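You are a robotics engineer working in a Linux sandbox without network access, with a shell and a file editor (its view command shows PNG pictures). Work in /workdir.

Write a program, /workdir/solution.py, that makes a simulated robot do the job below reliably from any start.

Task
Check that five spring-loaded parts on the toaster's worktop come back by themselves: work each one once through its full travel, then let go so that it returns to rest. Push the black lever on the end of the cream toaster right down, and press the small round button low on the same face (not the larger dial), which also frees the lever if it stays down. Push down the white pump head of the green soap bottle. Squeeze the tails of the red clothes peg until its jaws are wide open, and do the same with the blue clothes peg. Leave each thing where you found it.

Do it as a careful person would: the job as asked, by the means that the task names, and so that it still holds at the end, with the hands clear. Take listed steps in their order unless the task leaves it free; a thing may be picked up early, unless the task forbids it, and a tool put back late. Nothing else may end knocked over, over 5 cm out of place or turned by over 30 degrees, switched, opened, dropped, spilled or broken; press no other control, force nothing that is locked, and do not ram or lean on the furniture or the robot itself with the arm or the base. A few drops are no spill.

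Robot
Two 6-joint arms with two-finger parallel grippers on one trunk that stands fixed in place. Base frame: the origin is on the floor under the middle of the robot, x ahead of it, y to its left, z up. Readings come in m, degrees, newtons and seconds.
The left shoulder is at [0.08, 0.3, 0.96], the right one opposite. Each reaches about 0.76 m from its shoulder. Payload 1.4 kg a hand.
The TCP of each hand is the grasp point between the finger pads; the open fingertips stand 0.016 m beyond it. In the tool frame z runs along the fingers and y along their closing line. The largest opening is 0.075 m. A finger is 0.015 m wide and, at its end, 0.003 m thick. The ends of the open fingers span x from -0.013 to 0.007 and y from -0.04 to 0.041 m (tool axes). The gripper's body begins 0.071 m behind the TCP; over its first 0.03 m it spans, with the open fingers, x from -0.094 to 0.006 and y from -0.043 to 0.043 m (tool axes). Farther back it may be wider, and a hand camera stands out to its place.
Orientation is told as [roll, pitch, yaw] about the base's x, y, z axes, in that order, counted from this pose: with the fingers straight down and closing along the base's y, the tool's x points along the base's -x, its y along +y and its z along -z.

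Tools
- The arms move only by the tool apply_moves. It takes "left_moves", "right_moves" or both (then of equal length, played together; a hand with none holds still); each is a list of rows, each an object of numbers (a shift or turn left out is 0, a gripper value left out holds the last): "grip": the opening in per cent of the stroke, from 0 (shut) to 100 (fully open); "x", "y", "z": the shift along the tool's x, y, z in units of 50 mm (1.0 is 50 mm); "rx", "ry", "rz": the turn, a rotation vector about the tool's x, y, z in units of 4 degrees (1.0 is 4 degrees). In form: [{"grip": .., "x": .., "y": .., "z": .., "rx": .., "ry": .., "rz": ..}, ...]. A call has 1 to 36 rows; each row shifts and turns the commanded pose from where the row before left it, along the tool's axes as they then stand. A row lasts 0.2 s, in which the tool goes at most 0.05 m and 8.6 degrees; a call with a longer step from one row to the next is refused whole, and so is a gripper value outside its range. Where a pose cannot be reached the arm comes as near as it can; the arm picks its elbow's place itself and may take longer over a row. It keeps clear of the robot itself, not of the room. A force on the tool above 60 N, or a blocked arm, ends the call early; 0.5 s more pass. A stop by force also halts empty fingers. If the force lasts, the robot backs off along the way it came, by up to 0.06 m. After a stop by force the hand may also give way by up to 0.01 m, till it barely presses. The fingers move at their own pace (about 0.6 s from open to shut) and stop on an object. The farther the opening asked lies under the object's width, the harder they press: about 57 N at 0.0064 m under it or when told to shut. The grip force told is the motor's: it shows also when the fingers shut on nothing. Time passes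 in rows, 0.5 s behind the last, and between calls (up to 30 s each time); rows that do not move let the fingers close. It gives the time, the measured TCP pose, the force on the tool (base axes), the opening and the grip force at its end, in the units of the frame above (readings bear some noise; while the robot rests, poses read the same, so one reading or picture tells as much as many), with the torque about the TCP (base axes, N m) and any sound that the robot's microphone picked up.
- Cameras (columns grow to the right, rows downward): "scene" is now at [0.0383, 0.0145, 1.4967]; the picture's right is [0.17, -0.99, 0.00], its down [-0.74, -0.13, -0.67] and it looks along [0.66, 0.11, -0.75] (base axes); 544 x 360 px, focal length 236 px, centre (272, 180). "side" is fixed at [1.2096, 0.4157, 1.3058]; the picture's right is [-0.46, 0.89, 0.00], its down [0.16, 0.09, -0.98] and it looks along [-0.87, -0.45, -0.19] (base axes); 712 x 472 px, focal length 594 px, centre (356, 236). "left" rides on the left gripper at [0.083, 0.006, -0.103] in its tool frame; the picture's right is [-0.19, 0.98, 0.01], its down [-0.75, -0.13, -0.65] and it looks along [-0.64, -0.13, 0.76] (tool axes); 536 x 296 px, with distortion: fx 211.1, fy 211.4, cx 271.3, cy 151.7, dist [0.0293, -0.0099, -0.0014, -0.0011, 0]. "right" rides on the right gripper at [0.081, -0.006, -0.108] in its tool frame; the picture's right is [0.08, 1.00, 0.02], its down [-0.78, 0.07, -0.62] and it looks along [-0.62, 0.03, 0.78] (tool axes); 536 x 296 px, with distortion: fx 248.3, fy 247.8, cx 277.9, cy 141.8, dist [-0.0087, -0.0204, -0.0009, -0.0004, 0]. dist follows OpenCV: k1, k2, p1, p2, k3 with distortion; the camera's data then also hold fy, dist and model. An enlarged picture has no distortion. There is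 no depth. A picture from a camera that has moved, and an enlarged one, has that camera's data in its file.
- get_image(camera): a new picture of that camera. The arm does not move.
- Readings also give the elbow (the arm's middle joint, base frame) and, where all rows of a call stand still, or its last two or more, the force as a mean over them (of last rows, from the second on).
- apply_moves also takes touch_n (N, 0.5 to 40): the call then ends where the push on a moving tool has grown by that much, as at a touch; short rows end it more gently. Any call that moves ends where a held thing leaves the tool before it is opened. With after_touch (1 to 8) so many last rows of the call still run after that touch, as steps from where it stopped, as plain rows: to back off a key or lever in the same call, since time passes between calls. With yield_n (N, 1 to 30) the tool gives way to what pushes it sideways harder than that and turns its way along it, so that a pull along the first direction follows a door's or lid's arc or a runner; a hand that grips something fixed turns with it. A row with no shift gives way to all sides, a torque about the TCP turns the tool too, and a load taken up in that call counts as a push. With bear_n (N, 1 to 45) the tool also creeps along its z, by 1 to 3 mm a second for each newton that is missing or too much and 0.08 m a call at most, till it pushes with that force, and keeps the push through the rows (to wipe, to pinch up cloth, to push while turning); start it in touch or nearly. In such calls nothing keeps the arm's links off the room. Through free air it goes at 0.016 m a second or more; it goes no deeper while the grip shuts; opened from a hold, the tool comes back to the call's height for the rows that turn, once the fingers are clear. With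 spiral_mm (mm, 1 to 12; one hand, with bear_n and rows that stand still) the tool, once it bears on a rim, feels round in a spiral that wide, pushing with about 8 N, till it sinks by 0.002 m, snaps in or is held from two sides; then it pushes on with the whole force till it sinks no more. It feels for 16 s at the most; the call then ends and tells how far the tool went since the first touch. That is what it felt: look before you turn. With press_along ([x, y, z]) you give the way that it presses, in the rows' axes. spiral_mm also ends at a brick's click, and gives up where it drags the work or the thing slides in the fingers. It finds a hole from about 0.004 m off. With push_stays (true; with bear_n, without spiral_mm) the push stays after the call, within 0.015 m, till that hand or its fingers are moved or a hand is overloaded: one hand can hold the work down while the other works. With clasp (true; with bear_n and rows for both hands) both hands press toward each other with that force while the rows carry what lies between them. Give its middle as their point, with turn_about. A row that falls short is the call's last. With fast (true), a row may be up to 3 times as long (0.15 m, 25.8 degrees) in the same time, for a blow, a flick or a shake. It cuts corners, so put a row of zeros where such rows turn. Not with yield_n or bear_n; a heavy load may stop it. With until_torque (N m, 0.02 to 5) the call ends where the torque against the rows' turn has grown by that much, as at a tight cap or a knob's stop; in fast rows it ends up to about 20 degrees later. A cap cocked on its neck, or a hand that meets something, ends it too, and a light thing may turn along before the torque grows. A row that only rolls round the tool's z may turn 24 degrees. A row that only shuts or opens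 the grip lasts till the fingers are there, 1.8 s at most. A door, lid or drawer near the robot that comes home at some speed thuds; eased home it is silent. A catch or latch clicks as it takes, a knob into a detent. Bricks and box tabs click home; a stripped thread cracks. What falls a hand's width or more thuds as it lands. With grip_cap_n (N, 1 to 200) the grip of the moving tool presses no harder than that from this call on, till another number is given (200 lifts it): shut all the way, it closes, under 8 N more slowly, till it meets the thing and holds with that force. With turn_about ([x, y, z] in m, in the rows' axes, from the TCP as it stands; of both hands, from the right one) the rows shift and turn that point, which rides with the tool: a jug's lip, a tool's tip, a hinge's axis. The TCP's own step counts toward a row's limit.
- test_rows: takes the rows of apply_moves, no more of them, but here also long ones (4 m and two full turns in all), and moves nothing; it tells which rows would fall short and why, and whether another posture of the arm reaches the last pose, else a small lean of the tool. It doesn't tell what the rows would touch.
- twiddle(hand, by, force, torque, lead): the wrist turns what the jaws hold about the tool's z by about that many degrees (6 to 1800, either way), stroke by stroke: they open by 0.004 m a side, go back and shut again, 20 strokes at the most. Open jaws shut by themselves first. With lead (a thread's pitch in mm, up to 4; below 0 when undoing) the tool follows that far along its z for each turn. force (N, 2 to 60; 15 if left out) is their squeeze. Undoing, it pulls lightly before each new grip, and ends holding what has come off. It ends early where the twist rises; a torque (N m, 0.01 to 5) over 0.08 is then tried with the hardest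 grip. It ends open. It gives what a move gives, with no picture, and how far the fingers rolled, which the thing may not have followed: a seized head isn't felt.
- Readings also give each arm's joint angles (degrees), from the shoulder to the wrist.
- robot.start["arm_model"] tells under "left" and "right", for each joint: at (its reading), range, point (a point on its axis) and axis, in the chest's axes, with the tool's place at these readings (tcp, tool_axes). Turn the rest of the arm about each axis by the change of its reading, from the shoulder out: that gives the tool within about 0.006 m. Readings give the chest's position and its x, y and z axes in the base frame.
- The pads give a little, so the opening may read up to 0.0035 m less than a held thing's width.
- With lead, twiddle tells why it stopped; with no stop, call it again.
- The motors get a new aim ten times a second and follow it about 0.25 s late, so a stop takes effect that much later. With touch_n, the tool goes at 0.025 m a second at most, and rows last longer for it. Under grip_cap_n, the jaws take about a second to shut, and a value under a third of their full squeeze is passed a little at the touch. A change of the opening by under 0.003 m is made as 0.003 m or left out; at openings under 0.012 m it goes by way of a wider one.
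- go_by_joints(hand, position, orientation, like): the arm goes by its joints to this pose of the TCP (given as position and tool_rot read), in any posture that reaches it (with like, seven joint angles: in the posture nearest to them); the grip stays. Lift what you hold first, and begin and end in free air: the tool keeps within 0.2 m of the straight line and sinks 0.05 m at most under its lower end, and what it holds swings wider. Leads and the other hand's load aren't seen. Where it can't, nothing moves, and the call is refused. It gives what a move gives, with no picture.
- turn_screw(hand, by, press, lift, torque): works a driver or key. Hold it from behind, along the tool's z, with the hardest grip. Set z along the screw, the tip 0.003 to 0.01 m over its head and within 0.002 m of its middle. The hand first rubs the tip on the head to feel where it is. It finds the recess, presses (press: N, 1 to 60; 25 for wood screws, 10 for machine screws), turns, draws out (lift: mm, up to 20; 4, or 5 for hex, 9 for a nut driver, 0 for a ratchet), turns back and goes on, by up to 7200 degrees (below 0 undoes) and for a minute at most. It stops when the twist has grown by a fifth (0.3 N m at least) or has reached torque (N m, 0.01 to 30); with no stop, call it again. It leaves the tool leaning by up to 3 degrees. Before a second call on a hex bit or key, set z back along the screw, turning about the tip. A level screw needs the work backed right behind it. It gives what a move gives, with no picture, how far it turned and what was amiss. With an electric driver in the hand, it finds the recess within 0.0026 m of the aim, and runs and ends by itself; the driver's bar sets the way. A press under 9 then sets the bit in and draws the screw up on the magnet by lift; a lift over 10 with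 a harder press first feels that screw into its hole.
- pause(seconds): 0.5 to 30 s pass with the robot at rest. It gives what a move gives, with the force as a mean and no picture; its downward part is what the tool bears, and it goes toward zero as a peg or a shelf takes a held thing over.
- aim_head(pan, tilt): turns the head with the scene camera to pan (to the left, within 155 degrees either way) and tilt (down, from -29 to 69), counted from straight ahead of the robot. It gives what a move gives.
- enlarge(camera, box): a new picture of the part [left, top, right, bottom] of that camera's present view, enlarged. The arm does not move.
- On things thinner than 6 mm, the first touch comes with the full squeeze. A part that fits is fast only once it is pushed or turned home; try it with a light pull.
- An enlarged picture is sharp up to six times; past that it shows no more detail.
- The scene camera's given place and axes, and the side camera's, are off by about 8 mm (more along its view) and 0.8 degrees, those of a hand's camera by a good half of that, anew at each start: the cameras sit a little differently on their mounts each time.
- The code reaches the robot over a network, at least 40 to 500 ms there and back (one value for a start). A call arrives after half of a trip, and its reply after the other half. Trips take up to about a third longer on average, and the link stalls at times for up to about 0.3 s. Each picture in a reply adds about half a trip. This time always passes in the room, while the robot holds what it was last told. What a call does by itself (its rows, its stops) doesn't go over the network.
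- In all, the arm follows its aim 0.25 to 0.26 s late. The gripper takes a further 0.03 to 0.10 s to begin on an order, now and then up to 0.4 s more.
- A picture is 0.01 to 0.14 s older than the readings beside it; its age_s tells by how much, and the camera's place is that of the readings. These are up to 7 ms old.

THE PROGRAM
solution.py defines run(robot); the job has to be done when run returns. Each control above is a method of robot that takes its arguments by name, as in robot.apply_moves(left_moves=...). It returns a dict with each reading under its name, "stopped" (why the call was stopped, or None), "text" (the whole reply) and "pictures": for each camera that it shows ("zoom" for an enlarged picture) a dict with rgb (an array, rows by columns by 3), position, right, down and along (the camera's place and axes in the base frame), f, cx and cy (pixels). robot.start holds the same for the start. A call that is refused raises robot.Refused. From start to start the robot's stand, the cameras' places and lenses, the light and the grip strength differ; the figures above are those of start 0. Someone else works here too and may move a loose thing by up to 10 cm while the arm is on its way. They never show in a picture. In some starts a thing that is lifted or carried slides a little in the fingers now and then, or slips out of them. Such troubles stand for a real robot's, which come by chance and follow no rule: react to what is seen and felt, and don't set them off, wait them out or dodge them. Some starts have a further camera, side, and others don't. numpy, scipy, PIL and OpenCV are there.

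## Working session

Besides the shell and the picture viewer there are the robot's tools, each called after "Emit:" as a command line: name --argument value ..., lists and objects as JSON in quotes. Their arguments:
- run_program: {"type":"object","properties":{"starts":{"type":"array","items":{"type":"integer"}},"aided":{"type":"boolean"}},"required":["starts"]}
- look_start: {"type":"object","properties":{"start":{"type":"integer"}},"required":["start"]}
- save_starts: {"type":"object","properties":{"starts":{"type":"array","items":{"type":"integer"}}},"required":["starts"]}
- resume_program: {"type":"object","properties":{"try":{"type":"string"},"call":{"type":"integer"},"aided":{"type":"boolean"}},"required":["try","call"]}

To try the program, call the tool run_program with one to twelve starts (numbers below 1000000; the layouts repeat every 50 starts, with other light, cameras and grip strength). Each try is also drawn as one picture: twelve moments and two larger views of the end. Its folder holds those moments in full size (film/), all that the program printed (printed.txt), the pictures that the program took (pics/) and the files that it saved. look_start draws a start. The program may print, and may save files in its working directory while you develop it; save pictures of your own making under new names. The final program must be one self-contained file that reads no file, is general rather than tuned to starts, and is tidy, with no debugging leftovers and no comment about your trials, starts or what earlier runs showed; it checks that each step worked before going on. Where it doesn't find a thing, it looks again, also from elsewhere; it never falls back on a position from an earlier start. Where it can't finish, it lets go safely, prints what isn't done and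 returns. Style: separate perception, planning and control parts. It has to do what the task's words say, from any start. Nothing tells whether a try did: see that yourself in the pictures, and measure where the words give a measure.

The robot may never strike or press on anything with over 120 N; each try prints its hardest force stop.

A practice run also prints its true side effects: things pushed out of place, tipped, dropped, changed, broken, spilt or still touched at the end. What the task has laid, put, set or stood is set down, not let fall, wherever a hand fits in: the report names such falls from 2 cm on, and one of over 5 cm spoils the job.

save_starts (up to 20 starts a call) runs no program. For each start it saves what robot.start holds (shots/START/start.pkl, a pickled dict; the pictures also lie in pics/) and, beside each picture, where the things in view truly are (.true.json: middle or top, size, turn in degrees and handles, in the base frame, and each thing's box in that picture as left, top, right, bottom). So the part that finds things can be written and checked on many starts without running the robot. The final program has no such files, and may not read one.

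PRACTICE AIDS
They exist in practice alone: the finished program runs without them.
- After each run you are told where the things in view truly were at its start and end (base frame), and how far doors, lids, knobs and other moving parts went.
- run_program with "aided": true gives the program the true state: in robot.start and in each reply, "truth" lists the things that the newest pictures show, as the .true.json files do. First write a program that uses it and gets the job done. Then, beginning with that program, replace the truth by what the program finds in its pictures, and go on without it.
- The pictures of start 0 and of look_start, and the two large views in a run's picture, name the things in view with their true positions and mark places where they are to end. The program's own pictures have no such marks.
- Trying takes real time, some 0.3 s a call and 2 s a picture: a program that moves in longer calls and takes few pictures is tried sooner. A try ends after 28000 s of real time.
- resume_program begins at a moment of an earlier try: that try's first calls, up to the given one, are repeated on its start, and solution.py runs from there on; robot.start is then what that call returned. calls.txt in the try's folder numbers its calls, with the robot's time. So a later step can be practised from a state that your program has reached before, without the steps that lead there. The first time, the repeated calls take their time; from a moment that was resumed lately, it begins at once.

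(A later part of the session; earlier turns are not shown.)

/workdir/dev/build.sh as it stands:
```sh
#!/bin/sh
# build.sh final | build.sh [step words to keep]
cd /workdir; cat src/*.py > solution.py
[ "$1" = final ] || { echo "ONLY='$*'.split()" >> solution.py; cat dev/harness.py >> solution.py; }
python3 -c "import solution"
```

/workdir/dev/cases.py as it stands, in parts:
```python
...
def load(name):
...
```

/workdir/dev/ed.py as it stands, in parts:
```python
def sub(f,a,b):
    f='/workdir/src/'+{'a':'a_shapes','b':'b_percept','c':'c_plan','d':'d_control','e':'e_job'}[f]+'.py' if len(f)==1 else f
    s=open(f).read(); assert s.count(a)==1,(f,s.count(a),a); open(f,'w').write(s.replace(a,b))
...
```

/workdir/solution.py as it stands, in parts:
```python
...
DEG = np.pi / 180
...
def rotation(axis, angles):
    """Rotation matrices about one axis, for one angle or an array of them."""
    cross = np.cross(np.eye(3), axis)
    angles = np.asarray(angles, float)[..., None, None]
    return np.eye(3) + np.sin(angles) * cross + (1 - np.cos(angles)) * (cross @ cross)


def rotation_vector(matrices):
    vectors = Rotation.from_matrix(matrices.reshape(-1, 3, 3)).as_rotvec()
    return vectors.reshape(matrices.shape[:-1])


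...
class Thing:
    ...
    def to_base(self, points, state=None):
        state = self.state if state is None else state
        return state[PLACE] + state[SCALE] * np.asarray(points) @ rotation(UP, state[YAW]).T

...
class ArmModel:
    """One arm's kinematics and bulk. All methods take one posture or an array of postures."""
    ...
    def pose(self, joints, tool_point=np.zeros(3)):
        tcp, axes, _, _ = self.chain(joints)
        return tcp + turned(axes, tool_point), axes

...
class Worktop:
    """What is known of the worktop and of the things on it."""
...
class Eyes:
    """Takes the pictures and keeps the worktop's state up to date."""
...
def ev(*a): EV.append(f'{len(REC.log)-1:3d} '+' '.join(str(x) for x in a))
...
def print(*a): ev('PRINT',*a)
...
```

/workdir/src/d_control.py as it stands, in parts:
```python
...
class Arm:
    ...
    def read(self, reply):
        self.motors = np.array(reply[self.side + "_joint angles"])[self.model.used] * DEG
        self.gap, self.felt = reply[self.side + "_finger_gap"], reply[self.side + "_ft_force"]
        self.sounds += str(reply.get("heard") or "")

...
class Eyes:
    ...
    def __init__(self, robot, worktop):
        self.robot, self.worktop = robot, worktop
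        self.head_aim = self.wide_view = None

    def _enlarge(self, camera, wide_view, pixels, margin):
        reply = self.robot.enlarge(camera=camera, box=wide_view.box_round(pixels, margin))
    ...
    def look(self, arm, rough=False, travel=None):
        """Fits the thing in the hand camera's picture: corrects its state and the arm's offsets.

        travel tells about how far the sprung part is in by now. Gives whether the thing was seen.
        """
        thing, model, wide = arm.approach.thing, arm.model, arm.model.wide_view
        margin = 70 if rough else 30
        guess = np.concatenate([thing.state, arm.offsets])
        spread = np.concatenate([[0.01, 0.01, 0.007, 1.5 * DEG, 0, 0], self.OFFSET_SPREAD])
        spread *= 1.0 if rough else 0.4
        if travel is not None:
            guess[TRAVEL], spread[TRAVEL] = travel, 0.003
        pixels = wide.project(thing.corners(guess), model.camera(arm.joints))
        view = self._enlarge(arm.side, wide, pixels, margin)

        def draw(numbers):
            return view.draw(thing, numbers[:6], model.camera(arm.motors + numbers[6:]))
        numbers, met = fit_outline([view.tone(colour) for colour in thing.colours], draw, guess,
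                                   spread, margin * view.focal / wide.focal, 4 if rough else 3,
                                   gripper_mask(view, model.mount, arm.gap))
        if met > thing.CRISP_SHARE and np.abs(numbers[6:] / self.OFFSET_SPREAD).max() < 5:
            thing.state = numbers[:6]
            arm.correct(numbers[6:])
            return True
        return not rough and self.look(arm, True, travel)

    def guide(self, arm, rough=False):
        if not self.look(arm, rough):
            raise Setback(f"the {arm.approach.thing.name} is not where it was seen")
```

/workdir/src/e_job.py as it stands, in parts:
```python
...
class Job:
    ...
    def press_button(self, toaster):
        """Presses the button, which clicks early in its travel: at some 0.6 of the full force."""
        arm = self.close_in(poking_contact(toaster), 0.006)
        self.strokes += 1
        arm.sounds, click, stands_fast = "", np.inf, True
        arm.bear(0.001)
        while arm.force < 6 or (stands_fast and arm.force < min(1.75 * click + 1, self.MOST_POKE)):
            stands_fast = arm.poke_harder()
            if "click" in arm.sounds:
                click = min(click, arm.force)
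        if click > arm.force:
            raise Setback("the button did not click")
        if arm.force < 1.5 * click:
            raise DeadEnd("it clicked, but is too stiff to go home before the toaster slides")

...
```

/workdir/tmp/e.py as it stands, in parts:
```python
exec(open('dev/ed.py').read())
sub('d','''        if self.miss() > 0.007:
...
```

View /workdir/tmp/a.png

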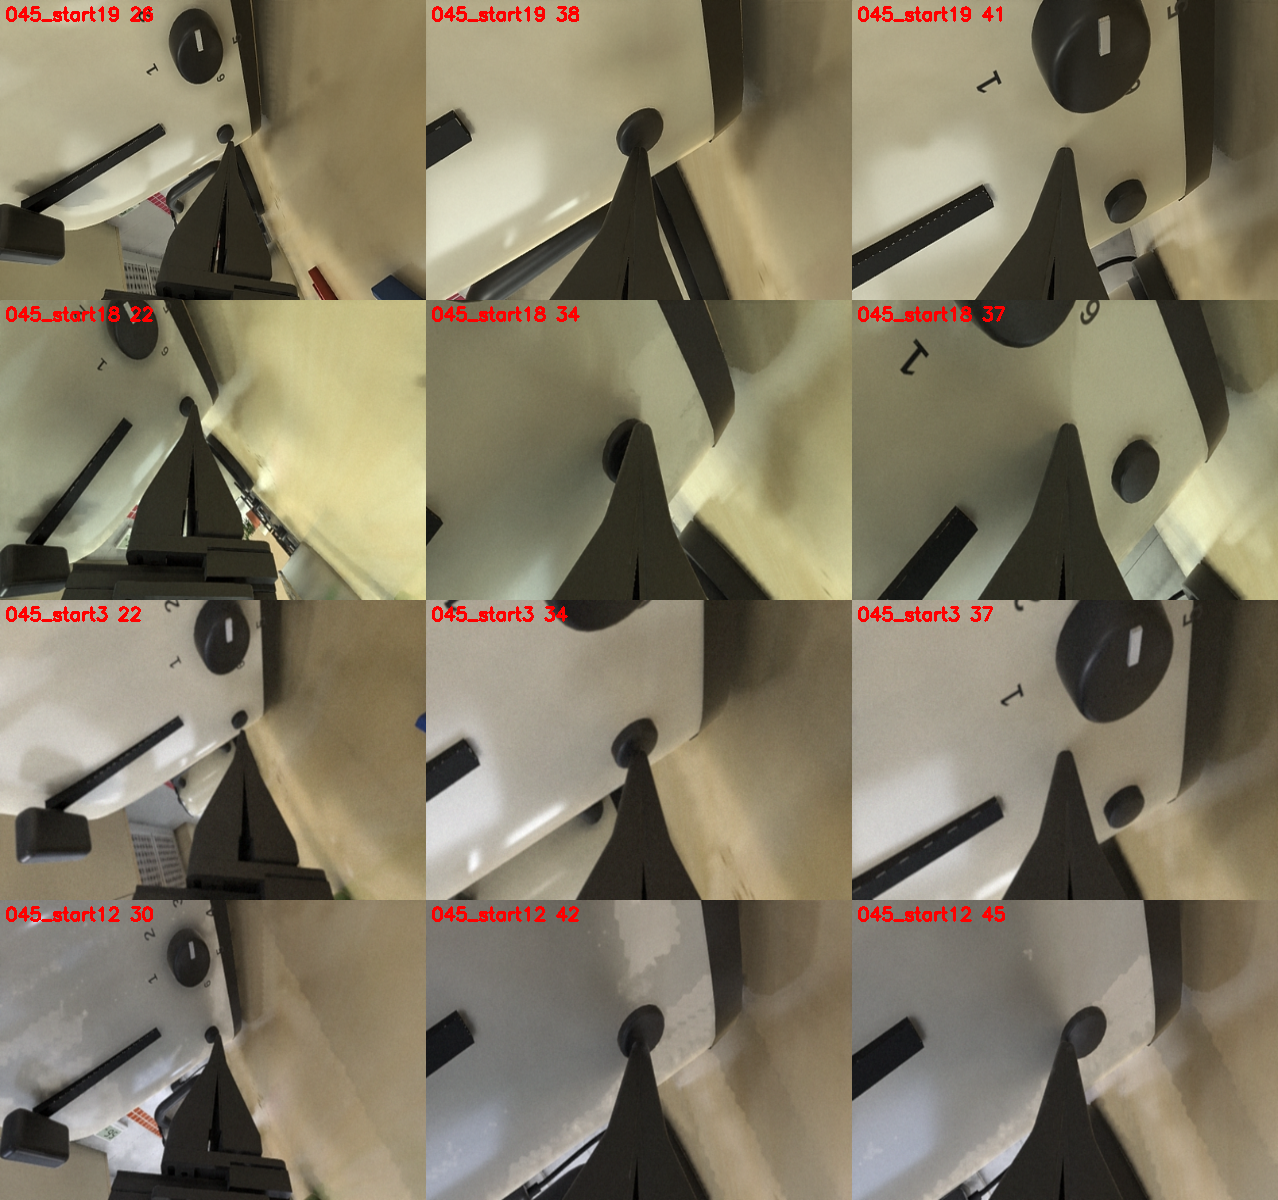

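```bash
cd /workdir
sed -i 's/1.75 \* click + 1,/1.75 * click + 1.5,/' src/e_job.py && grep -n "1.75" src/e_job.py; grep -h -o "PRINT.*" runs/0[234]*/events.txt | sed 's/[0-9.]\+ mm/N mm/' | sort | uniq -c | sort -rn | head -30; for d in runs/03[05]* runs/043*; do echo $d $(grep -o "moved.*" $d/events.txt | tail -1 | tr -d "',") ; done; cat src/b_percept.py
```

```text
148:        while arm.force < 6 or (stands_fast and arm.force < min(1.75 * click + 1.5, self.MOST_POKE)):
     96 PRINT All five parts came back.
     14 PRINT toaster button: the fingers slipped off the button
      6 PRINT red peg: the fingers shut to N mm, not on the tails' ends
      5 PRINT toaster button: the right arm stopped: out of reach
      5 PRINT second hand: the soap bottle is not where it was seen
      4 PRINT toaster button: the button did not go home
      4 PRINT Not done: toaster button
      3 PRINT toaster button: the button did not click
      3 PRINT red peg: it does not lie as it was found
      2 PRINT red peg: the red peg was not found
      2 PRINT Not done: red peg
      1 PRINT toaster lever: a move ended early: stopped in row 3 (right hand): the force on the tool passed its limit at 66 N (the readings are from after the stop); the commanded pose is now the measured one
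      1 PRINT toaster button: the left arm stopped: out of reach
      1 PRINT toaster button: the fingers do not line up with the toaster
      1 PRINT soap pump: the left arm stopped: stopped in row 13 (left hand): the arm was blocked (hand on something outside); the commanded pose is now the measured one
      1 PRINT red peg: the red peg is not where it was seen
      1 PRINT red peg: the left arm stopped: stopped in row 5 (left hand): the held thing left the tool; the commanded pose is now the measured one
      1 PRINT red peg: the fingers do not line up with the red peg
      1 PRINT blue peg: the right arm stopped: stopped in row 6 (right hand): the held thing left the tool; the commanded pose is now the measured one
      1 PRINT after the toaster lever: the right arm is held back
      1 PRINT after the soap pump: the left arm is held back
      1 PRINT /workdir/runs/037_start8
      1 PRINT /workdir/runs/037_start58
      1 PRINT /workdir/runs/037_start55
      1 PRINT /workdir/runs/037_start5
      1 PRINT /workdir/runs/037_start2
runs/030_start1 moved [(toas 0 0) (soap 0 0) (red 12 13) (blue 3 1)]
runs/030_start2 moved [(toas 0 0) (soap 1 1) (red 6 0) (blue 3 1)]
runs/030_start4 moved [(toas 0 0) (soap 0 0) (red 1 -1) (blue 1 0)]
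runs/030_start5 moved [(toas 0 0) (soap 1 1) (red 10 11) (blue 2 3)]
runs/030_start6 moved [(toas 0 0) (soap 1 0) (red 5 1) (blue 2 0)]
runs/030_start7 moved [(toas 2 -1) (soap 0 -1) (red 2 1) (blue 2 0)]
runs/035_start10 moved [(toas 0 0) (soap 1 0) (red 7 4) (blue 4 2)]
runs/035_start11 moved [(toas 0 0) (soap 1 0) (red 5 -2) (blue 2 0)]
runs/035_start12 moved [(toas 12 -2) (soap 2 0) (red 2 -1) (blue 3 1)]
runs/035_start14 moved [(toas 0 0) (soap 0 -1) (red 2 1) (blue 0 -1)]
runs/035_start15 moved [(toas 0 0) (soap 1 0) (red 0 -1) (blue 2 0)]
runs/035_start3 moved [(toas 61 0) (soap 1 -1) (red 5 0) (blue 2 0)]
runs/035_start8 moved [(toas 0 0) (soap 1 1) (red 8 0) (blue 2 1)]
runs/035_start9 moved [(toas 0 0) (soap 1 1) (red 2 0) (blue 4 0)]
runs/043_start0 moved [(toas 0 0) (soap 1 0) (red 7 0) (blue 2 2)]
runs/043_start13 moved [(toas 0 0) (soap 0 0) (red 8 14) (blue 5 0)]
runs/043_start16 moved [(toas 0 0) (soap 0 0) (red 8 -11) (blue 0 0)]
runs/043_start17 moved [(toas 0 0) (soap 0 0) (red 1 0) (blue 5 1)]
runs/043_start18 moved [(toas 0 0) (soap 1 -1) (red 0 1) (blue 3 1)]
runs/043_start19 moved [(toas 0 0) (soap 0 -1) (red 2 2) (blue 0 1)]
runs/043_start51 moved [(toas 0 0) (soap 0 0) (red 16 16) (blue 1 0)]
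runs/043_start53 moved [(toas 1 0) (soap 0 0) (red 3 0) (blue 3 0)]
# ---------------------------------------------------------------------------- perception

class View:
    """A picture with its pinhole camera."""

    def __init__(self, picture):
        self.rgb = np.asarray(picture["rgb"], np.float32)
        self.size = np.array(self.rgb.shape[1::-1])
        self.origin = np.array(picture["position"], float)
        self.axes = np.column_stack([picture[key] for key in ("right", "down", "along")])
        self.focal = picture["f"]
        self.centre = np.array([picture["cx"], picture["cy"]]) - 0.5
        self.tones = {}

    def project(self, points, camera=None):
        """Pixels of points; camera is (origin, axes) where it differs from the picture's data."""
        origin, axes = camera or (self.origin, self.axes)
        seen = (points - origin) @ axes
        return self.centre + self.focal * seen[..., :2] / np.maximum(seen[..., 2:], 0.01)

    def draw(self, thing, state, camera=None):
        """The pixels of the thing's pieces, layer by layer."""
        return [[self.project(thing.to_base(piece, state), camera) for piece in layer]
                for layer in thing.layers(state[TRAVEL])]

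    def on_level(self, pixel, height):
        ray = self.axes @ np.append((pixel - self.centre) / self.focal, 1)
        return self.origin + ray * (height - self.origin[2]) / min(ray[2], -1e-3)

    def box_round(self, pixels, margin):
        """A box in the picture's own proportions that holds the pixels, for an enlargement."""
        low = np.clip(pixels.min(0) - margin, 0, self.size)
        high = np.clip(pixels.max(0) + margin, 0, self.size)
        half = self.size / 2 * np.clip(((high - low) / self.size).max(), 1 / 6, 1)
        middle = np.clip((low + high) / 2, half, self.size - half)
        return [int(round(v)) for v in np.concatenate([middle - half, middle + half])]

    def tone(self, colour):
        """How much each pixel is of that colour, from about 0 to 1, whatever the light."""
        if colour not in self.tones:
            rgb = cv2.GaussianBlur(self.rgb, (0, 0), 0.7)
            bright = rgb.max(-1)
            light = cv2.morphologyEx(bright, cv2.MORPH_CLOSE, np.ones((121, 121), np.uint8))
            light = cv2.blur(np.maximum(light, 0.7 * np.percentile(bright, 80)), (41, 41)) + 1
            red, green, blue = np.moveaxis(rgb, -1, 0) / light
            self.tones = {"mixed": None,
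                          "black": np.clip(1.3 - 1.6 * bright / light, 0, 1),
                          "white": rgb.min(-1) / light,
                          "red": np.minimum(6.5 * above_ground(excess(red, green)), 1),
                          "green": np.clip(0.3 + 4.5 * excess(green, np.maximum(red, blue)), -0.3, 1),
                          "blue": np.minimum(4 * above_ground(excess(blue, red)), 1)}
        return self.tones[colour]


def excess(channel, other):
    return (channel - other) / (channel + other + 0.1)


def above_ground(image):
    """How far the narrow parts of an image rise above their surroundings."""
    smooth = cv2.blur(image, (15, 15))
    ground = cv2.morphologyEx(smooth, cv2.MORPH_OPEN, np.ones((161, 161), np.uint8))
    return image - np.maximum(ground, np.percentile(smooth, 30))


def paint(size, shapes):
    """A mask of the convex hulls of sets of pixels."""
    mask = np.zeros(tuple(size[::-1]), np.uint8)
    for pixels in shapes:
        hull = cv2.convexHull(np.round(pixels * 8).astype(np.int32))
        cv2.fillConvexPoly(mask, hull, 1, shift=3)
    return mask


def sample(image, pixels):
    pixels = np.asarray(pixels, np.float32)
    return cv2.remap(image, pixels[..., 0], pixels[..., 1], cv2.INTER_LINEAR,
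                     borderMode=cv2.BORDER_REPLICATE)


def best_shifts(tone, candidates, reach, grain=1):
    """For each set of shapes, the best contrast across its outline within reach pixels, and where.

    grain is the number of pixels by which the shapes may miss the edges and still count.
    """
    tone = cv2.resize(tone, None, fx=1 / grain, fy=1 / grain, interpolation=cv2.INTER_AREA)
    size, reach, found = np.array(tone.shape[::-1]), int(reach / grain), []
    for shapes in candidates:
        shapes = [(shape + 0.5) / grain - 0.5 for shape in shapes]
        low = np.clip(np.vstack(shapes).min(0), -reach, size).astype(int) - 8
        high = np.clip(np.vstack(shapes).max(0), 0, size + reach).astype(int) + 9
        mask = paint(high - low, [shape - low for shape in shapes]).astype(np.float32)
        pattern = cv2.GaussianBlur(mask, (0, 0), 1) - cv2.GaussianBlur(mask, (0, 0), 3)
        window = cv2.getRectSubPix(tone, tuple(map(int, high - low + 2 * reach)),
                                   tuple(map(float, (low + high - 1) / 2)))
        _, score, _, corner = cv2.minMaxLoc(cv2.matchTemplate(window, pattern, cv2.TM_CCORR))
        found.append((score / ((pattern * mask).sum() + 1), grain * (np.array(corner) - reach)))
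    return tuple(map(np.array, zip(*found)))


def outline(shapes, hidden):
    """Points along the visible outline of overlapping convex shapes.

    Gives the matrix that makes these points from the shapes' stacked pixels, and their normals.
    """
    pixels, size = np.vstack(shapes), np.array(hidden.shape[::-1])
    firsts = np.cumsum([0] + [len(shape) for shape in shapes])
    blends, normals = [], []
    for first, shape in zip(firsts, shapes):
        corners = first + cv2.convexHull(shape.astype(np.float32), returnPoints=False).ravel()
        following = np.roll(corners, -1)
        sides = pixels[following] - pixels[corners]
        ends = np.cumsum(np.append(0, np.linalg.norm(sides, axis=1)))
        along = np.arange(0.5, ends[-1], max(2.5, ends[-1] / 300))
        share, side = np.modf(np.interp(along, ends, np.arange(len(ends))))
        side, rows = side.astype(int), np.arange(len(along))
        blend = np.zeros((len(along), len(pixels)))
        blend[rows, corners[side]] = 1 - share
        blend[rows, following[side]] = share
        blends.append(blend)
        normals.append(unit(sides[side])[:, ::-1] * (1, -1))
    blend, normals = np.vstack(blends), np.vstack(normals)
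    beside = np.round(blend @ pixels + 2.5 * normals).astype(int)
    keep = ((beside > 5) & (beside < size - 6)).all(1)
    covered = paint(size, shapes) | hidden
    keep[keep] = covered[beside[keep, 1], beside[keep, 0]] == 0
    return blend[keep], normals[keep]


def nearest_edges(tone, points, normals, reach):
    """How far along each normal the tone falls most steeply, and whether it clearly does."""
    if not len(points):
        return np.zeros(0), np.zeros(0, bool)
    steps = np.arange(-reach - 1.5, reach + 1.6, 0.5)
    profiles = sample(tone, points[:, None] + steps[:, None] * normals[:, None])
    falls, steps = profiles[:, :-4] - profiles[:, 4:], steps[2:-2]
    best = 1 + (falls * np.exp(-0.7 * (steps / reach) ** 2))[:, 1:-1].argmax(1)
    before, peak, after = (falls[np.arange(len(best)), best + k] for k in (-1, 0, 1))
    fraction = np.clip((after - before) / np.maximum(4 * peak - 2 * (before + after), 1e-6), -1, 1)
    return steps[best] + 0.5 * fraction, peak > 0.1


def match_outline(tones, layers, hidden, reach):
    """The outline of layers of shapes, the last in front, and how it misses their tones' edges."""
    parts = []
    for tone, shapes in zip(tones[::-1], layers[::-1]):
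        blend, normals = outline(shapes, hidden | (tone is None))
        parts.append((blend, normals, *nearest_edges(tone, blend @ np.vstack(shapes), normals, reach)))
        hidden = hidden | cv2.dilate(paint(hidden.shape[::-1], shapes), np.ones((5, 5)))
    blends, *rest = zip(*parts[::-1])
    return block_diag(*blends), *map(np.concatenate, rest)


def share_met(fit):
    return fit[1]


def fit_outline(tones, draw, guess, spread, reach, grain, hidden=None):
    """Adjusts numbers till the layers that draw(numbers) gives lie on the edges of their tones.

    spread tells how far each number may well be from the guess, and reach by how many pixels
    the shapes may be off. Gives the numbers and the share of the outline that met an edge.
    """
    hidden = np.zeros(tones[0].shape, np.uint8) if hidden is None else hidden
    free = np.diag(spread)[np.asarray(spread) > 0]

    def pixels(change):
        return np.vstack(sum(draw(guess + change @ free), []))

    def settle(change, shift):
        bleed = 0.0     # pixels by which blur spreads the tones past the outline
        for search in np.geomspace(3 + 4 * grain, 2.5, 9):
            layers = [[shape + shift for shape in layer] for layer in draw(guess + change @ free)]
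            blend, normals, misses, clear = match_outline(tones, layers, hidden, search)
            if len(normals) < 25:
                return guess, 0.0
            misses, unknowns = misses - bleed, np.append(change, bleed)
            weights = clear / (1 + (3 * misses / search) ** 2) * min(1.0, 100 / len(misses))
            moves = np.array([pixels(change + 0.01 * way) for way in np.eye(len(free))])
            slopes = (blend @ (moves - pixels(change)) * normals).sum(-1) / 0.01
            slopes = np.vstack([slopes, np.ones(len(misses))])
            unknowns += np.linalg.solve(slopes * weights @ slopes.T + np.eye(len(unknowns)),
                                        slopes * weights @ (misses + normals @ shift) - unknowns)
            change, bleed, shift = unknowns[:-1], unknowns[-1], np.zeros(2)
        return guess + change @ free, np.mean(clear & (np.abs(misses) < 2))

    changes = np.random.default_rng(0).normal(size=(20 * grain, len(free)))
    changes[0] = 0
    visible = np.where(hidden, np.median(tones[0]), tones[0])
    scores, shifts = best_shifts(visible, [draw(numbers)[0] for numbers in guess + changes @ free],
                                 reach, grain)
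    return max((settle(changes[i], shifts[i]) for i in np.argsort(-scores)[:grain]),
               key=share_met)


def fit_in_view(view, thing, guess, reach, hidden=None):
    """The best fit of a thing in a picture by the head camera."""
    tones = [view.tone(colour) for colour in thing.colours]
    return max((fit_outline(tones, lambda state: view.draw(thing, state), variant, thing.SPREAD,
                            reach, 1 + reach // 20, hidden) for variant in thing.variants(guess)),
               key=share_met)


def likely_states(view, thing, worktop):
    """States that put the thing on blobs of its colour within the arms' reach, the best first."""
    tone = view.tone(thing.colours[0])
    coloured = tone > np.median(tone) + 0.42
    _, _, stats, middles = cv2.connectedComponentsWithStats(coloured.astype(np.uint8))
    found = []
    for area, pixel in zip(stats[1:, cv2.CC_STAT_AREA], middles[1:]):
        spots = [view.on_level(pixel, worktop + middle[2]) for middle in thing.BLOB_MIDDLES]
        pixel_size = (spots[0] - view.origin) @ view.axes[:, 2] / view.focal
        if np.hypot(*spots[0][:2]) > 0.9 or not (
                thing.BLOB_AREA[0] < area * pixel_size ** 2 < thing.BLOB_AREA[1]):
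            continue
        states = [np.append(spot - rotation(UP, yaw) @ middle, (yaw, 1, travel))
                  for spot, middle in zip(spots, thing.BLOB_MIDDLES)
                  for yaw in thing.YAWS for travel in thing.RESTS]
        scores, _ = best_shifts(tone, [view.draw(thing, state)[0] for state in states],
                                2 + area ** 0.5 / 5)
        found += [(scores[i], states[i]) for i in np.argsort(-scores)[:2]]
    return [state for score, state in sorted(found, key=lambda pair: -pair[0])[:6] if score > 0.08]


def with_spout(view, bottle, guess):
    """A bottle's state with the yaw in which its white head points."""
    state, _ = fit_outline([view.tone(colour) for colour in bottle.colours[:-1]],
                           lambda numbers: view.draw(bottle, numbers)[:-1],
                           guess, (0.02, 0.02, 0.01, 0, 0, 0), 12, 1)
    states = np.tile(state, (60, 1))
    states[:, YAW] = np.arange(0, 360, 6) * DEG
    scores, _ = best_shifts(view.tone("white"), [view.draw(bottle, each)[-1] for each in states], 2)
    return states[scores.argmax()]


def sightings(view, thing, worktop, hidden):
    """States in which the thing fits an overview picture, the best first."""
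    guesses = likely_states(view, thing, worktop)
    if isinstance(thing, Bottle):
        guesses = [with_spout(view, thing, guess) for guess in guesses]
    fits = [fit_in_view(view, thing, guess, 12, hidden) for guess in guesses]
    fits.sort(key=share_met, reverse=True)
    return [state for state, met in fits[:2] if met > thing.CRISP_SHARE]


def fit_mount(view, mount, gap):
    """The hand camera's true place on the tool, from the fingertips that it sees."""
    (origin, axes), tone = mount, view.tone("black")

    def draw(place, piece=None):
        fingers = both_fingers(FINGER_END if piece is None else piece, gap)
        return [view.project(finger, (place, axes)) for finger in fingers]
    places = origin + np.linspace(-0.015, 0.015, 11)[:, None] * unit(origin)
    scores, shifts = best_shifts(tone, [draw(at) + draw(at, FINGER_ROOT) for at in places], 70, 3)
    origin, shift = places[scores.argmax()], shifts[scores.argmax()]
    origin = origin - axes[:, :2] @ shift * (-origin @ axes[:, 2]) / view.focal
    for grain in (3, 1, 1):
        hidden = cv2.dilate(paint(view.size, draw(origin, FINGER_ROOT)), np.ones((11, 11)))
        origin, met = fit_outline([tone], lambda place: [draw(place)], origin, [0.005] * 3, 0,
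                                  grain, hidden)
    return (origin, axes), met


def gripper_mask(view, mount, gap):
    pieces = both_fingers(FINGER_END, gap) + both_fingers(FINGER_ROOT, gap) + [GRIPPER_BODY]
    mask = paint(view.size, [view.project(piece, mount) for piece in pieces])
    return cv2.dilate(mask, np.ones((2 * int(view.focal / 100) + 3,) * 2, np.uint8))
```

```bash
cd /workdir && cat > dev/x5.py <<'E'

_sv=Eyes.survey; FAKED=set(); RNG=None
def survey(s,wanted,things=None):
    global RNG
    _sv(s,wanted,things)
    RNG=RNG or np.random.default_rng(int(1e6*abs(wanted.state[0])))
    if things is None and wanted.name not in FAKED:
        FAKED.add(wanted.name); a=RNG.uniform(0,6.28); r=RNG.uniform(0.03,0.1); y=RNG.uniform(-25,25)
        wanted.state=wanted.state+np.array([r*np.cos(a),r*np.sin(a),0,y*DEG,0,0]); ev('PRINT FAKE',wanted.name,round(r*np.cos(a),3),round(r*np.sin(a),3),round(y))
Eyes.survey=survey
E
sh dev/build.sh peg pump && cat dev/x5.py >> solution.py
```

```text
(no output)
```

Emit:
run_program --starts '[52,54,56,57]' --aided true

```text
start 52: the simulator could not run this start; take another

start 54: the simulator could not run this start; take another

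start 56: the simulator could not run this start; take another

start 57: the simulator could not run this start; take another
```

```bash
cd /workdir; ls runs | tail -5; ls runs/047* 2>/dev/null; df -h /workdir /tmp | cat; du -sh runs; free -m
```

```text
046_start3
047_start52
047_start54
047_start56
047_start57
runs/047_start52:
pics
printed.txt
solution.py

runs/047_start54:
pics
printed.txt
solution.py

runs/047_start56:
pics
printed.txt
solution.py

runs/047_start57:
pics
printed.txt
solution.py
Filesystem      Size  Used Avail Use% Mounted on
/dev/vda        252G  7.4G   74G  10% /
/dev/vda        252G  7.4G   74G  10% /
6.0G	runs
               total        used        free      shared  buff/cache   available
Mem:            3984         373        3374          13         475        3611
Swap:              0           0           0
```

```bash
cd /workdir && cat runs/047_start5*/printed.txt; ls runs/047_start52/pics | head
```

```text
000_left.json
000_left.png
000_right.json
000_right.png
000_scene.json
000_scene.png
000_side.json
000_side.png
005_zoom.json
005_zoom.png
```

Emit:
run_program --starts '[52,4]' --aided true

```text
start 52: the program ran to its end; ended at 205 s after 129 calls; force stops 0; side effects: none; picture: runs/048_start52/film.png
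truly, at the start (base frame, m): toaster lever middle [0.614, -0.236, 1.031], slid to -0.0 (shut 0.0, open 0.076); washing-up liquid pump head middle [0.591, 0.068, 1.068], slid to -0.0 (shut 0.0, open 0.016); seventh clothes peg jaw middle [0.473, 0.029, 0.91], turned to -0.0 degrees (shut 0.0, open 16.0); ninth clothes peg jaw middle [0.392, -0.103, 0.91], turned to -0.0 degrees (shut 0.0, open 16.0); clothes peg middle [0.402, -0.102, 0.91], turned 12.0 degrees; toaster browning dial middle [0.52, -0.172, 0.942], turned to 100.0 degrees (shut 0.0, open 250.0); clothes peg middle [0.483, 0.031, 0.91], turned 17.0 degrees; washing-up liquid pump middle [0.609, 0.073, 0.972], turned -73.0 degrees; toaster middle [0.634, -0.26, 0.999], turned -140.0 degrees
truly, at the end (base frame, m): toaster lever middle [0.616, -0.239, 1.031], slid to -0.0 (shut 0.0, open 0.076); toaster cancel button middle [0.571, -0.139, 0.942], slid to -0.0 (shut 0.0, open 0.002); washing-up liquid pump head middle [0.592, 0.068, 1.069], slid to -0.0 (shut 0.0, open 0.016); seventh clothes peg jaw middle [0.469, 0.031, 0.91], turned to -0.0 degrees (shut 0.0, open 16.0); ninth clothes peg jaw middle [0.398, -0.102, 0.91], turned to -0.0 degrees (shut 0.0, open 16.0); toaster browning dial middle [0.523, -0.174, 0.942], turned to 100.0 degrees (shut 0.0, open 250.0); clothes peg middle [0.407, -0.101, 0.91], turned 12.0 degrees; toaster middle [0.636, -0.263, 0.999], turned -140.0 degrees; hood isolator switch middle [0.641, -0.487, 1.2], turned to 0.0 degrees (shut 0.0, open 50.0); fridge isolator switch middle [0.672, -0.461, 1.2], turned to 0.0 degrees (shut 0.0, open 50.0); clothes peg middle [0.478, 0.033, 0.91], turned 17.0 degrees; washing-up liquid pump middle [0.609, 0.073, 0.972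], turned -73.0 degrees; oven isolator switch middle [0.703, -0.435, 1.2], turned to 0.0 degrees (shut 0.0, open 50.0); dishwasher isolator switch middle [0.733, -0.409, 1.2], turned to 0.0 degrees (shut 0.0, open 50.0)
truly, parts that move: toaster lever slides from 0 (shut) to 76 (open) mm: -0 at the start, -0 to 8.7 on the way, -0 at the end; washing-up liquid pump head slides from 0 (shut) to 16 (open) mm: -0 at the start, -0 to 15.5 on the way, -0 at the end; seventh clothes peg jaw turns from 0 (shut) to 16 (open) degrees: -0 at the start, -0 to 16 on the way, -0 at the end; ninth clothes peg jaw turns from 0 (shut) to 16 (open) degrees: -0 at the start, -0 to 16 on the way, -0 at the end; toaster browning dial turns from 0 (shut) to 250 (open) degrees: 100 at the start, 100 to 100 on the way, 100 at the end; hood isolator switch turns from 0 (shut) to 50 (open) degrees: 0 at the start, 0 to 0 on the way, 0 at the end; fridge isolator switch turns from 0 (shut) to 50 (open) degrees: 0 at the start, 0 to 0 on the way, 0 at the end; oven isolator switch turns from 0 (shut) to 50 (open) degrees: 0 at the start, 0 to 0 on the way, 0 at the end

start 4: the program ran to its end; ended at 224 s after 148 calls; force stops 0; side effects: none; picture: runs/048_start4/film.png
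truly, at the start (base frame, m): toaster lever middle [0.597, -0.205, 1.044], slid to -0.0 (shut 0.0, open 0.076); washing-up liquid pump head middle [0.587, 0.09, 1.082], slid to -0.0 (shut 0.0, open 0.016); seventh clothes peg jaw middle [0.435, 0.014, 0.923], turned to -0.0 degrees (shut 0.0, open 16.0); ninth clothes peg jaw middle [0.335, -0.107, 0.923], turned to -0.0 degrees (shut 0.0, open 16.0); clothes peg middle [0.341, -0.1, 0.923], turned 58.0 degrees; toaster browning dial middle [0.5, -0.147, 0.956], turned to 100.0 degrees (shut 0.0, open 250.0); washing-up liquid pump middle [0.585, 0.107, 0.985], turned 6.0 degrees; clothes peg middle [0.444, 0.017, 0.923], turned 26.0 degrees; toaster middle [0.619, -0.228, 1.013], turned -136.0 degrees; saucepan middle [0.721, 0.293, 0.967], turned -154.0 degrees; saucepan lid middle [0.797, 0.329, 1.033], turned -154.0 degrees; baking cupboard right door middle [0.372, 0.06, 0.517], turned to 0.0 degrees (shut 0.0, open 100.0)
truly, at the end (base frame, m): toaster lever middle [0.597, -0.205, 1.044], slid to -0.0 (shut 0.0, open 0.076); toaster cancel button middle [0.546, -0.108, 0.956], slid to -0.0 (shut 0.0, open 0.002); washing-up liquid pump head middle [0.587, 0.09, 1.082], slid to -0.0 (shut 0.0, open 0.016); seventh clothes peg jaw middle [0.432, 0.012, 0.923], turned to -0.0 degrees (shut 0.0, open 16.0); ninth clothes peg jaw middle [0.321, -0.101, 0.923], turned to -0.0 degrees (shut 0.0, open 16.0); toaster browning dial middle [0.5, -0.147, 0.956], turned to 100.0 degrees (shut 0.0, open 250.0); clothes peg middle [0.326, -0.092, 0.923], turned 66.0 degrees; toaster middle [0.619, -0.228, 1.013], turned -136.0 degrees; washing-up liquid pump middle [0.585, 0.107, 0.985], turned 6.0 degrees; clothes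 peg middle [0.441, 0.016, 0.923], turned 25.0 degrees; saucepan middle [0.721, 0.293, 0.967], turned -154.0 degrees
truly, parts that move: toaster lever slides from 0 (shut) to 76 (open) mm: -0 at the start, -0 to -0 on the way, -0 at the end; washing-up liquid pump head slides from 0 (shut) to 16 (open) mm: -0 at the start, -0 to 16 on the way, -0 at the end; seventh clothes peg jaw turns from 0 (shut) to 16 (open) degrees: -0 at the start, -0 to 16 on the way, -0 at the end; ninth clothes peg jaw turns from 0 (shut) to 16 (open) degrees: -0 at the start, -0 to 16 on the way, -0 at the end; toaster browning dial turns from 0 (shut) to 250 (open) degrees: 100 at the start, 100 to 100 on the way, 100 at the end; baking cupboard right door turns from 0 (shut) to 100 (open) degrees: 0 at the start, 0 to 0 on the way, 0 at the end; toaster cancel button slides from 0 (shut) to 2 (open) mm: -0 at the start, -0 to -0 on the way, -0 at the end; kettle switch turns from 0 (shut) to 14 (open) degrees: 0 at the start, 0 to 0 on the way, 0 at the end
```

```bash
cd /workdir && for s in 52 4; do echo == $s; grep -E "PRINT|DID|END|plan|look|STOP" runs/048_start$s/events.txt | tr -d "',()" | sed 's/-\?0\.0\b/0/g; s/err \[[^]]*\]//' | cut -c1-150; done
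```

```text
== 52
 15 PRINT FAKE soap bottle -0.071 0.045 12
 15 plan soap bottle 7.9 [-76 90 -90] tipover -90 askew 0
 15 plan soap bottle 21.1 [88 86 90] tipover 86 askew -2
 18 look soap bottle [0.89]  off [-1.1 -0.3 1.4 4.8 -2.9 2.2] rel [58.3 -107.4 42.1] trav 0
 20 look soap bottle [0.61]  off [-1.0 -0.3 1.5 5.1 -3.1 3.0] rel [8.4 -0.2 24.8] trav 0
 22 look soap bottle [0.57]  off [-0.9 -0.3 1.5 4.9 -3.3 2.8] rel [3.6 2.4 8.1] trav 0
 24 look soap bottle [0.6]  off [-0.9 -0.3 1.5 4.8 -3.2 2.5] rel [0.9 0.4 7.3] trav 0
 24 plan soap bottle 16.7 [92 86 90] tipover 86 askew -2
 27 look soap bottle [0.97]  off [2.0 0.9 0.9 0.9 -4.1 -3.5] rel [82.7 -56.8 24.3] trav 0
 29 look soap bottle [0.52]  off [2.0 0.1 0.7 1.6 -6.4 -3.6] rel [22.0 0.9 35.4] trav 0
 31 look soap bottle [0.59]  off [2.0 0 0.6 2.0 -7.2 -2.8] rel [-1.2 1.9 25.0] trav 0
 32 look soap bottle [0.56]  off [-0.8 -0.3 1.5 4.2 -3.5 2.3] rel [1.8 0.5 6.9] trav 0
 34 look soap bottle [0.54]  off [-0.9 -0.3 1.5 4.4 -3.3 2.7] rel [0.5 0.5 9.4] trav 0
 38 look soap bottle [0.74]  off [-1.1 -1.3 0.5 6.3 -3.2 2.4] rel [0.3 -0.3 -13.2] trav 0.0119
 40 look soap bottle [0.75]  off [-1.1 -1.3 0.4 6.1 -3.0 2.5] rel [0.4 -0.5 -13.7] trav 0.0124
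 40 DID lean_home  [l 25.1 0 [0.4 -0.5 -13.7] r 16.9 0 [-0.4 -8.2 -18.5]] [0.0087 0 0.0155 0 0]
 57 PRINT FAKE red peg -0.009 0.032 -3
 57 plan red peg 1.8 [-65 20 12] tipover 4 askew 0
 57 plan red peg 1.7 [88 20 168] tipover 4 askew 5
 60 look red peg [0.97]  off [1.0 0.8 0.5 -1.1 -2.8 2.5] rel [-12.3 -13.4 50.7] trav 0
 62 look red peg [0.98]  off [1.1 0.9 0.6 -1.2 -2.3 2.5] rel [-0.7 -2.1 25.1] trav 0
 64 look red peg [0.98]  off [1.1 0.9 0.6 -1.3 -1.9 2.4] rel [-1.4 -1.5 11.5] trav 0
 72 HEARD/STOP thud None
 80 DID squeeze red peg [] [0 0 0 0 0]
 88 PRINT FAKE blue peg 0.031 0.002 -17
 88 plan blue peg 3.5 [-86 40 6] tipover 4 askew -5
 88 plan blue peg 0.4 [84 8 0] tipover 0 askew 0
 91 look blue peg [1.0]  off [-0.8 1.4 0.5 -3.1 1.1 12.4] rel [13.9 22.4 55.9] trav 0
 94 look blue peg [1.0]  off [-0.8 1.4 0.5 -3.1 1.1 12.4] rel [0.2 0 29.0] trav 0
 94 look blue peg [0.94]  off [-0.8 1.4 0.5 -3.1 1.1 12.4] rel [0.2 0 29.0] trav 0
 94 DID squeeze blue peg [r 0 0.0365 [0.2 0 29.0]] [0 0 0 0 0]
 94 PRINT blue peg: the blue peg is not where it was seen
102 plan blue peg 2.3 [-74 36 7] tipover 4 askew 0
102 plan blue peg 0.7 [-34 6 45] tipover 4 askew 0
105 look blue peg [1.0]  off [0 1.0 0.6 -0.6 1.0 2.2] rel [-27.9 -32.7 61.7] trav 0
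107 look blue peg [1.0]  off [0 1.0 0.6 -0.4 0.6 1.7] rel [0.5 -0.6 30.9] trav 0
109 look blue peg [1.0]  off [-0.1 1.0 0.6 -0.4 0.3 1.8] rel [1.2 1.4 15.7] trav 0
118 HEARD/STOP thud None
126 DID squeeze blue peg [] [0 0 0 0 0]
129 PRINT All five parts came back.
129 END t 201.9 cpu 36 moved [toas 3 0 soap 0 0 red  5 0 blue 6 0]
== 4
 15 PRINT FAKE soap bottle -0.033 -0.04 -8
 15 plan soap bottle 10.5 [-80 90 -90] tipover -90 askew 0
 15 plan soap bottle 16.8 [-20 90 -90] tipover -90 askew 0
 18 look soap bottle [0.92]  off [1.3 0.5 0.5 1.5 -4.6 -0.5] rel [-15.4 -72.8 42.3] trav 0
 20 look soap bottle [0.85]  off [1.4 0.5 0.5 1.3 -5.0 0] rel [2.9 -0.4 25.3] trav 0
 22 look soap bottle [0.81]  off [1.5 0.4 0.5 1.7 -5.1 -0.4] rel [1.8 -1.1 4.6] trav 0
 22 plan soap bottle 20.5 [0 66 -90] tipover -66 askew 1
 25 look soap bottle [1.0]  off [-0.7 -0.1 0.9 5.6 2.2 4.2] rel [44.6 -73.2 33.1] trav 0
 27 look soap bottle [0.74]  off [-0.8 -0.2 0.8 5.0 3.8 3.7] rel [5.5 0.3 31.7] trav 0
 29 look soap bottle [0.7]  off [-0.9 -0.2 0.8 5.0 3.8 4.1] rel [2.4 -0.2 0.4] trav 0
 30 look soap bottle [0.63]  off [1.5 0.4 0.5 1.9 -5.0 -0.4] rel [1.8 -1.0 4.7] trav 0
 32 look soap bottle [0.62]  off [1.5 0.4 0.5 2.0 -4.9 -0.6] rel [0.3 -0.2 6.2] trav 0
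 36 look soap bottle [0.66]  off [1.4 -0.8 -0.9 4.0 -5.0 -0.9] rel [-1.2 -1.7 -12.4] trav 0.0128
 38 look soap bottle [0.6]  off [1.4 -1.0 -1.0 3.8 -4.7 -1.1] rel [0.5 -0.3 -13.1] trav 0.0131
 40 look soap bottle [0.68]  off [1.4 -1.1 -1.1 3.6 -4.7 -1.0] rel [-0.1 -0.8 -13.0] trav 0.0129
 40 DID lean_home  [l 32.5 0 [-0.1 -0.8 -13.0] r 13.5 0 [-4.9 1.3 -24.3]] [0 0 0.016 0 0]
 57 PRINT FAKE red peg 0.053 0.047 4
 57 plan red peg 2.0 [-53 28 8] tipover 4 askew 0
 57 plan red peg 8.1 [60 17 134] tipover 12 askew 15
 60 look red peg [0.96]  off [-1.2 1.0 0.2 -1.6 2.8 1.8] rel [-86.2 57.2 63.5] trav 0
 62 look red peg [0.95]  off [-1.5 1.1 0.2 -2.1 2.5 1.9] rel [-1.6 10.8 29.4] trav 0
 64 look red peg [0.98]  off [-1.6 1.2 0.2 -1.9 1.6 2.0] rel [-0.6 1.1 9.2] trav 0
 73 HEARD/STOP thud None
 81 DID squeeze red peg [] [0 0 0 0 0]
 89 PRINT FAKE blue peg -0.024 0.075 14
 89 plan blue peg 1.1 [-18 16 0] tipover 0 askew 0
 89 plan blue peg 0.5 [-18 8 0] tipover 0 askew 0
 92 look blue peg [1.0]  off [1.3 0.2 0.1 -0.5 -7.2 -7.2] rel [-61.4 18.7 73.4] trav 0
 94 look blue peg [0.98]  off [1.4 0.3 0 -1.5 -8.3 -7.1] rel [0 13.8 26.9] trav 0
 96 look blue peg [0.99]  off [1.4 0.6 0.1 -1.4 -8.3 -7.5] rel [3.5 1.7 10.8] trav 0
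 98 look blue peg [0.99]  off [1.4 0.7 0.1 -0.9 -8.2 -7.5] rel [2.8 0.3 13.3] trav 0
100 look blue peg [0.99]  off [1.4 0.8 0.1 -0.6 -8.1 -7.5] rel [1.7 0.3 13.8] trav 0
108 HEARD/STOP thud None
116 DID squeeze blue peg [] [0 0 0 0 0]
116 PRINT blue peg: it does not lie as it was found
121 plan blue peg 2.3 [-32 32 0] tipover 0 askew 0
121 plan blue peg 0.6 [-32 8 180] tipover 0 askew 0
124 look blue peg [1.0]  off [-0.4 0.6 0.4 0.9 -3.9 -0.2] rel [15.7 -4.0 64.1] trav 0
126 look blue peg [0.89]  off [-0.4 0.4 0.4 -0.2 -4.5 0.2] rel [-2.3 0.3 27.4] trav 0
128 look blue peg [0.88]  off [-0.4 0.2 0.3 -1.5 -4.9 0.3] rel [-1.3 1.7 13.8] trav 0
137 HEARD/STOP thud None
145 DID squeeze blue peg [] [0 0 0 0 0]
148 PRINT All five parts came back.
148 END t 221.2 cpu 40 moved [toas 0 0 soap 0 0 red  3 -1 blue 16 8]
```

```bash
cd /workdir && cat > dev/first.py <<'E'
import pickle,glob,sys,numpy as np
sys.path.insert(0,'.')
import solution as S
out=[]
for pat in sys.argv[1:]:
  for d in sorted(glob.glob(f'runs/{pat}_*')):
    try: F,D,LK=pickle.load(open(d+'/fits.pkl','rb')); L=pickle.load(open(d+'/log.pkl','rb'))
    except Exception as e: continue
    M={s:S.ArmModel(L[0][2],s) for s in('left','right')}
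    W=S.Worktop(); T={t.name:t for t in W.things}; row=[]
    for i,side,name,mot,off,gap,mount,st,tr,k,tp,spot in LK:
        if not k['rough'] or i not in F: continue
        met,_,_,g,n=F[i][0]; t=T[name]; m=M[side]
        if met<t.CRISP_SHARE: row.append('--'); continue
        def rel(x):
            p,R=m.pose(mot+x[6:]); return (t.to_base(spot,x[:6])-p)@R, R.T@S.rotation(S.UP,x[3])
        (a,Ra),(b,Rb)=rel(g),rel(n)
        sp=np.r_[0.01,0.01,0.007,1.5*S.DEG,1,1,S.Eyes.OFFSET_SPREAD]
        row.append(f"{name[0]}{1e3*np.linalg.norm(a-b):.0f}/{np.linalg.norm(S.rotation_vector(Ra@Rb.T))/S.DEG:.0f}/{np.linalg.norm((n-g)/sp):.1f}")
    print(d[5:],*row)
E
python3 dev/first.py 030 035 043 048
```

```text
Traceback (most recent call last):
  File "/workdir/dev/first.py", line 9, in <module>
    M={s:S.ArmModel(L[0][2],s) for s in('left','right')}
         ~~~~~~~~~~^^^^^^^^^^^
  File "/workdir/solution.py", line 540, in __init__
    self.wide_view = View(start["pictures"][side])
                     ~~~~^^^^^^^^^^^^^^^^^^^^^^^^^
  File "/workdir/solution.py", line 1431, in g
    finally: after(s,r,*a,**k)
             ~~~~~^^^^^^^^^^^^
  File "/workdir/solution.py", line 1434, in <lambda>
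    wrap(View,'__init__',lambda s,r,p:setattr(s,'idx',len(REC.log)-1))
                                                          ^^^
NameError: name 'REC' is not defined. Did you mean: 'Rec'?
```

```bash
cd /workdir && sh dev/build.sh final && python3 dev/first.py 030 035 043 048; wc solution.py
```

```text
030_start1 t11/3/1.8 t9/2/1.2 s7/4/1.4 r9/3/1.3 b4/2/1.0
030_start2 t16/1/2.0 t13/2/1.8 s36/8/3.2 r17/1/1.6 b16/5/3.3
030_start4 t24/3/2.7 t23/1/2.0 s14/3/1.5 s21/2/1.7 r7/2/1.4 b13/2/1.3
030_start5 t26/1/2.4 t22/1/2.2 s28/6/2.5 r12/1/1.3 b17/1/1.5
030_start6 t4/4/1.9 t3/3/1.4 s12/2/1.4 s0/1/0.5 -- s4/1/0.6 s3/3/1.1 -- s11/4/2.1 r15/1/1.2 b18/5/2.5
030_start7 t21/3/2.5 t21/1/1.7 t17/1/1.5 s23/1/2.0 s19/1/2.1 r10/2/1.3 b11/0/1.1
035_start10 t13/3/1.4 t9/2/1.5 s8/5/2.2 r11/2/1.5 b8/3/1.2
035_start11 t12/3/1.7 t9/2/2.0 s25/1/2.6 r12/4/1.5 b14/2/1.2
035_start12 t7/1/0.8 t7/1/0.7 s21/1/1.7 r8/3/1.4 b9/2/1.2
035_start14 t5/3/1.3 t6/2/0.7 s6/1/0.8 r8/1/0.7 b7/2/1.3
035_start15 t10/6/2.4 t10/3/1.5 s10/2/1.3 r10/0/0.8 b4/1/0.9
035_start3 t7/2/2.2 t14/1/1.2 t12/1/0.9 t6/2/1.2 s9/1/0.9 s14/2/1.5 r8/2/1.4 b9/1/0.7
035_start8 t24/7/2.4 t16/4/1.9 s14/3/1.6 r17/3/1.7 b15/4/1.7
035_start9 t22/0/2.0 t22/1/2.1 t22/0/2.0 s36/1/3.1 s22/1/1.9 r18/3/1.7 b18/2/1.3
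043_start0 t26/5/2.6 t21/2/2.1 t18/2/1.7 s7/5/1.7 s10/2/1.4 -- s6/2/1.1 r9/1/0.9 b16/1/1.3
043_start13 t16/5/2.7 t12/4/2.1 s9/2/0.7 s12/2/1.0 s9/2/1.5 r4/3/1.1 b13/3/1.8
043_start16 t18/5/2.9 t27/3/3.0 s26/4/2.3 s30/1/2.5 r25/2/2.3 b14/3/1.6
043_start17 t9/3/1.6 t8/1/0.8 s10/6/1.9 r9/1/0.8 b9/1/0.8
043_start18 t15/3/1.7 t5/2/1.2 s14/3/1.4 s16/1/1.5 r6/2/0.8 b7/2/1.4
043_start19 t16/2/1.7 t5/1/0.9 s21/4/1.9 r11/3/1.7 b8/2/0.8
043_start51 t24/3/2.3 t19/2/2.2 s22/6/1.9 s36/0/3.2 r19/3/1.8 b22/3/1.8
043_start53 t8/3/2.3 t14/1/1.4 s17/1/1.6 s18/2/1.8 r8/0/1.0 b10/0/0.9
048_start4 s49/7/3.8 s61/6/4.5 r91/8/5.9 b86/18/7.2 b38/6/3.7
048_start52 s74/8/6.4 s70/6/5.4 r20/5/2.6 b31/17/6.1 b10/3/1.3 b13/6/2.1
 1372  7588 66994 solution.py
```

```bash
cd /workdir && cat dev/ed.py && python3 - <<'E'
exec(open('dev/ed.py').read())
sub('d','''        self.head_aim = self.wide_view = None
''','''        self.head_aim = self.wide_view = None
        self.most_surprise = 3.7    # in spreads; a thing seen farther off is taken to have been moved
''')
sub('d','''        if met > thing.CRISP_SHARE and np.abs(numbers[6:] / self.OFFSET_SPREAD).max() < 5:
''','''        surprise = np.linalg.norm((numbers - guess)[spread > 0] / spread[spread > 0])
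        moved = rough and travel is None and surprise > self.most_surprise
        likely = np.abs(numbers[6:] / self.OFFSET_SPREAD).max() < 5
        if met > thing.CRISP_SHARE and likely and not moved:
''')
sub('d','''        if not self.look(arm, rough):
            raise''','''        if not self.look(arm, rough):
            self.most_surprise += 0.5   # or else the cameras sit worse than usual
            raise''')
E
diff src/d_control.py src_v8/d_control.py
sh dev/build.sh peg pump && cat dev/x5.py >> solution.py
```

```text
def sub(f,a,b):
    f='/workdir/src/'+{'a':'a_shapes','b':'b_percept','c':'c_plan','d':'d_control','e':'e_job'}[f]+'.py' if len(f)==1 else f
    s=open(f).read(); assert s.count(a)==1,(f,s.count(a),a); open(f,'w').write(s.replace(a,b))
def between(f,a,b,new):
    f='/workdir/src/'+{'a':'a_shapes','b':'b_percept','c':'c_plan','d':'d_control','e':'e_job'}[f]+'.py' if len(f)==1 else f
    s=open(f).read(); i=s.index(a); j=s.index(b,i+1) if b else len(s); open(f,'w').write(s[:i]+new+s[j:])
251d250
<         self.most_surprise = 3.7    # in spreads; a thing seen farther off is taken to have been moved
345,348c344
<         surprise = np.linalg.norm((numbers - guess)[spread > 0] / spread[spread > 0])
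<         moved = rough and travel is None and surprise > self.most_surprise
<         likely = np.abs(numbers[6:] / self.OFFSET_SPREAD).max() < 5
<         if met > thing.CRISP_SHARE and likely and not moved:
---
>         if met > thing.CRISP_SHARE and np.abs(numbers[6:] / self.OFFSET_SPREAD).max() < 5:
356d351
<             self.most_surprise += 0.5   # or else the cameras sit worse than usual
```

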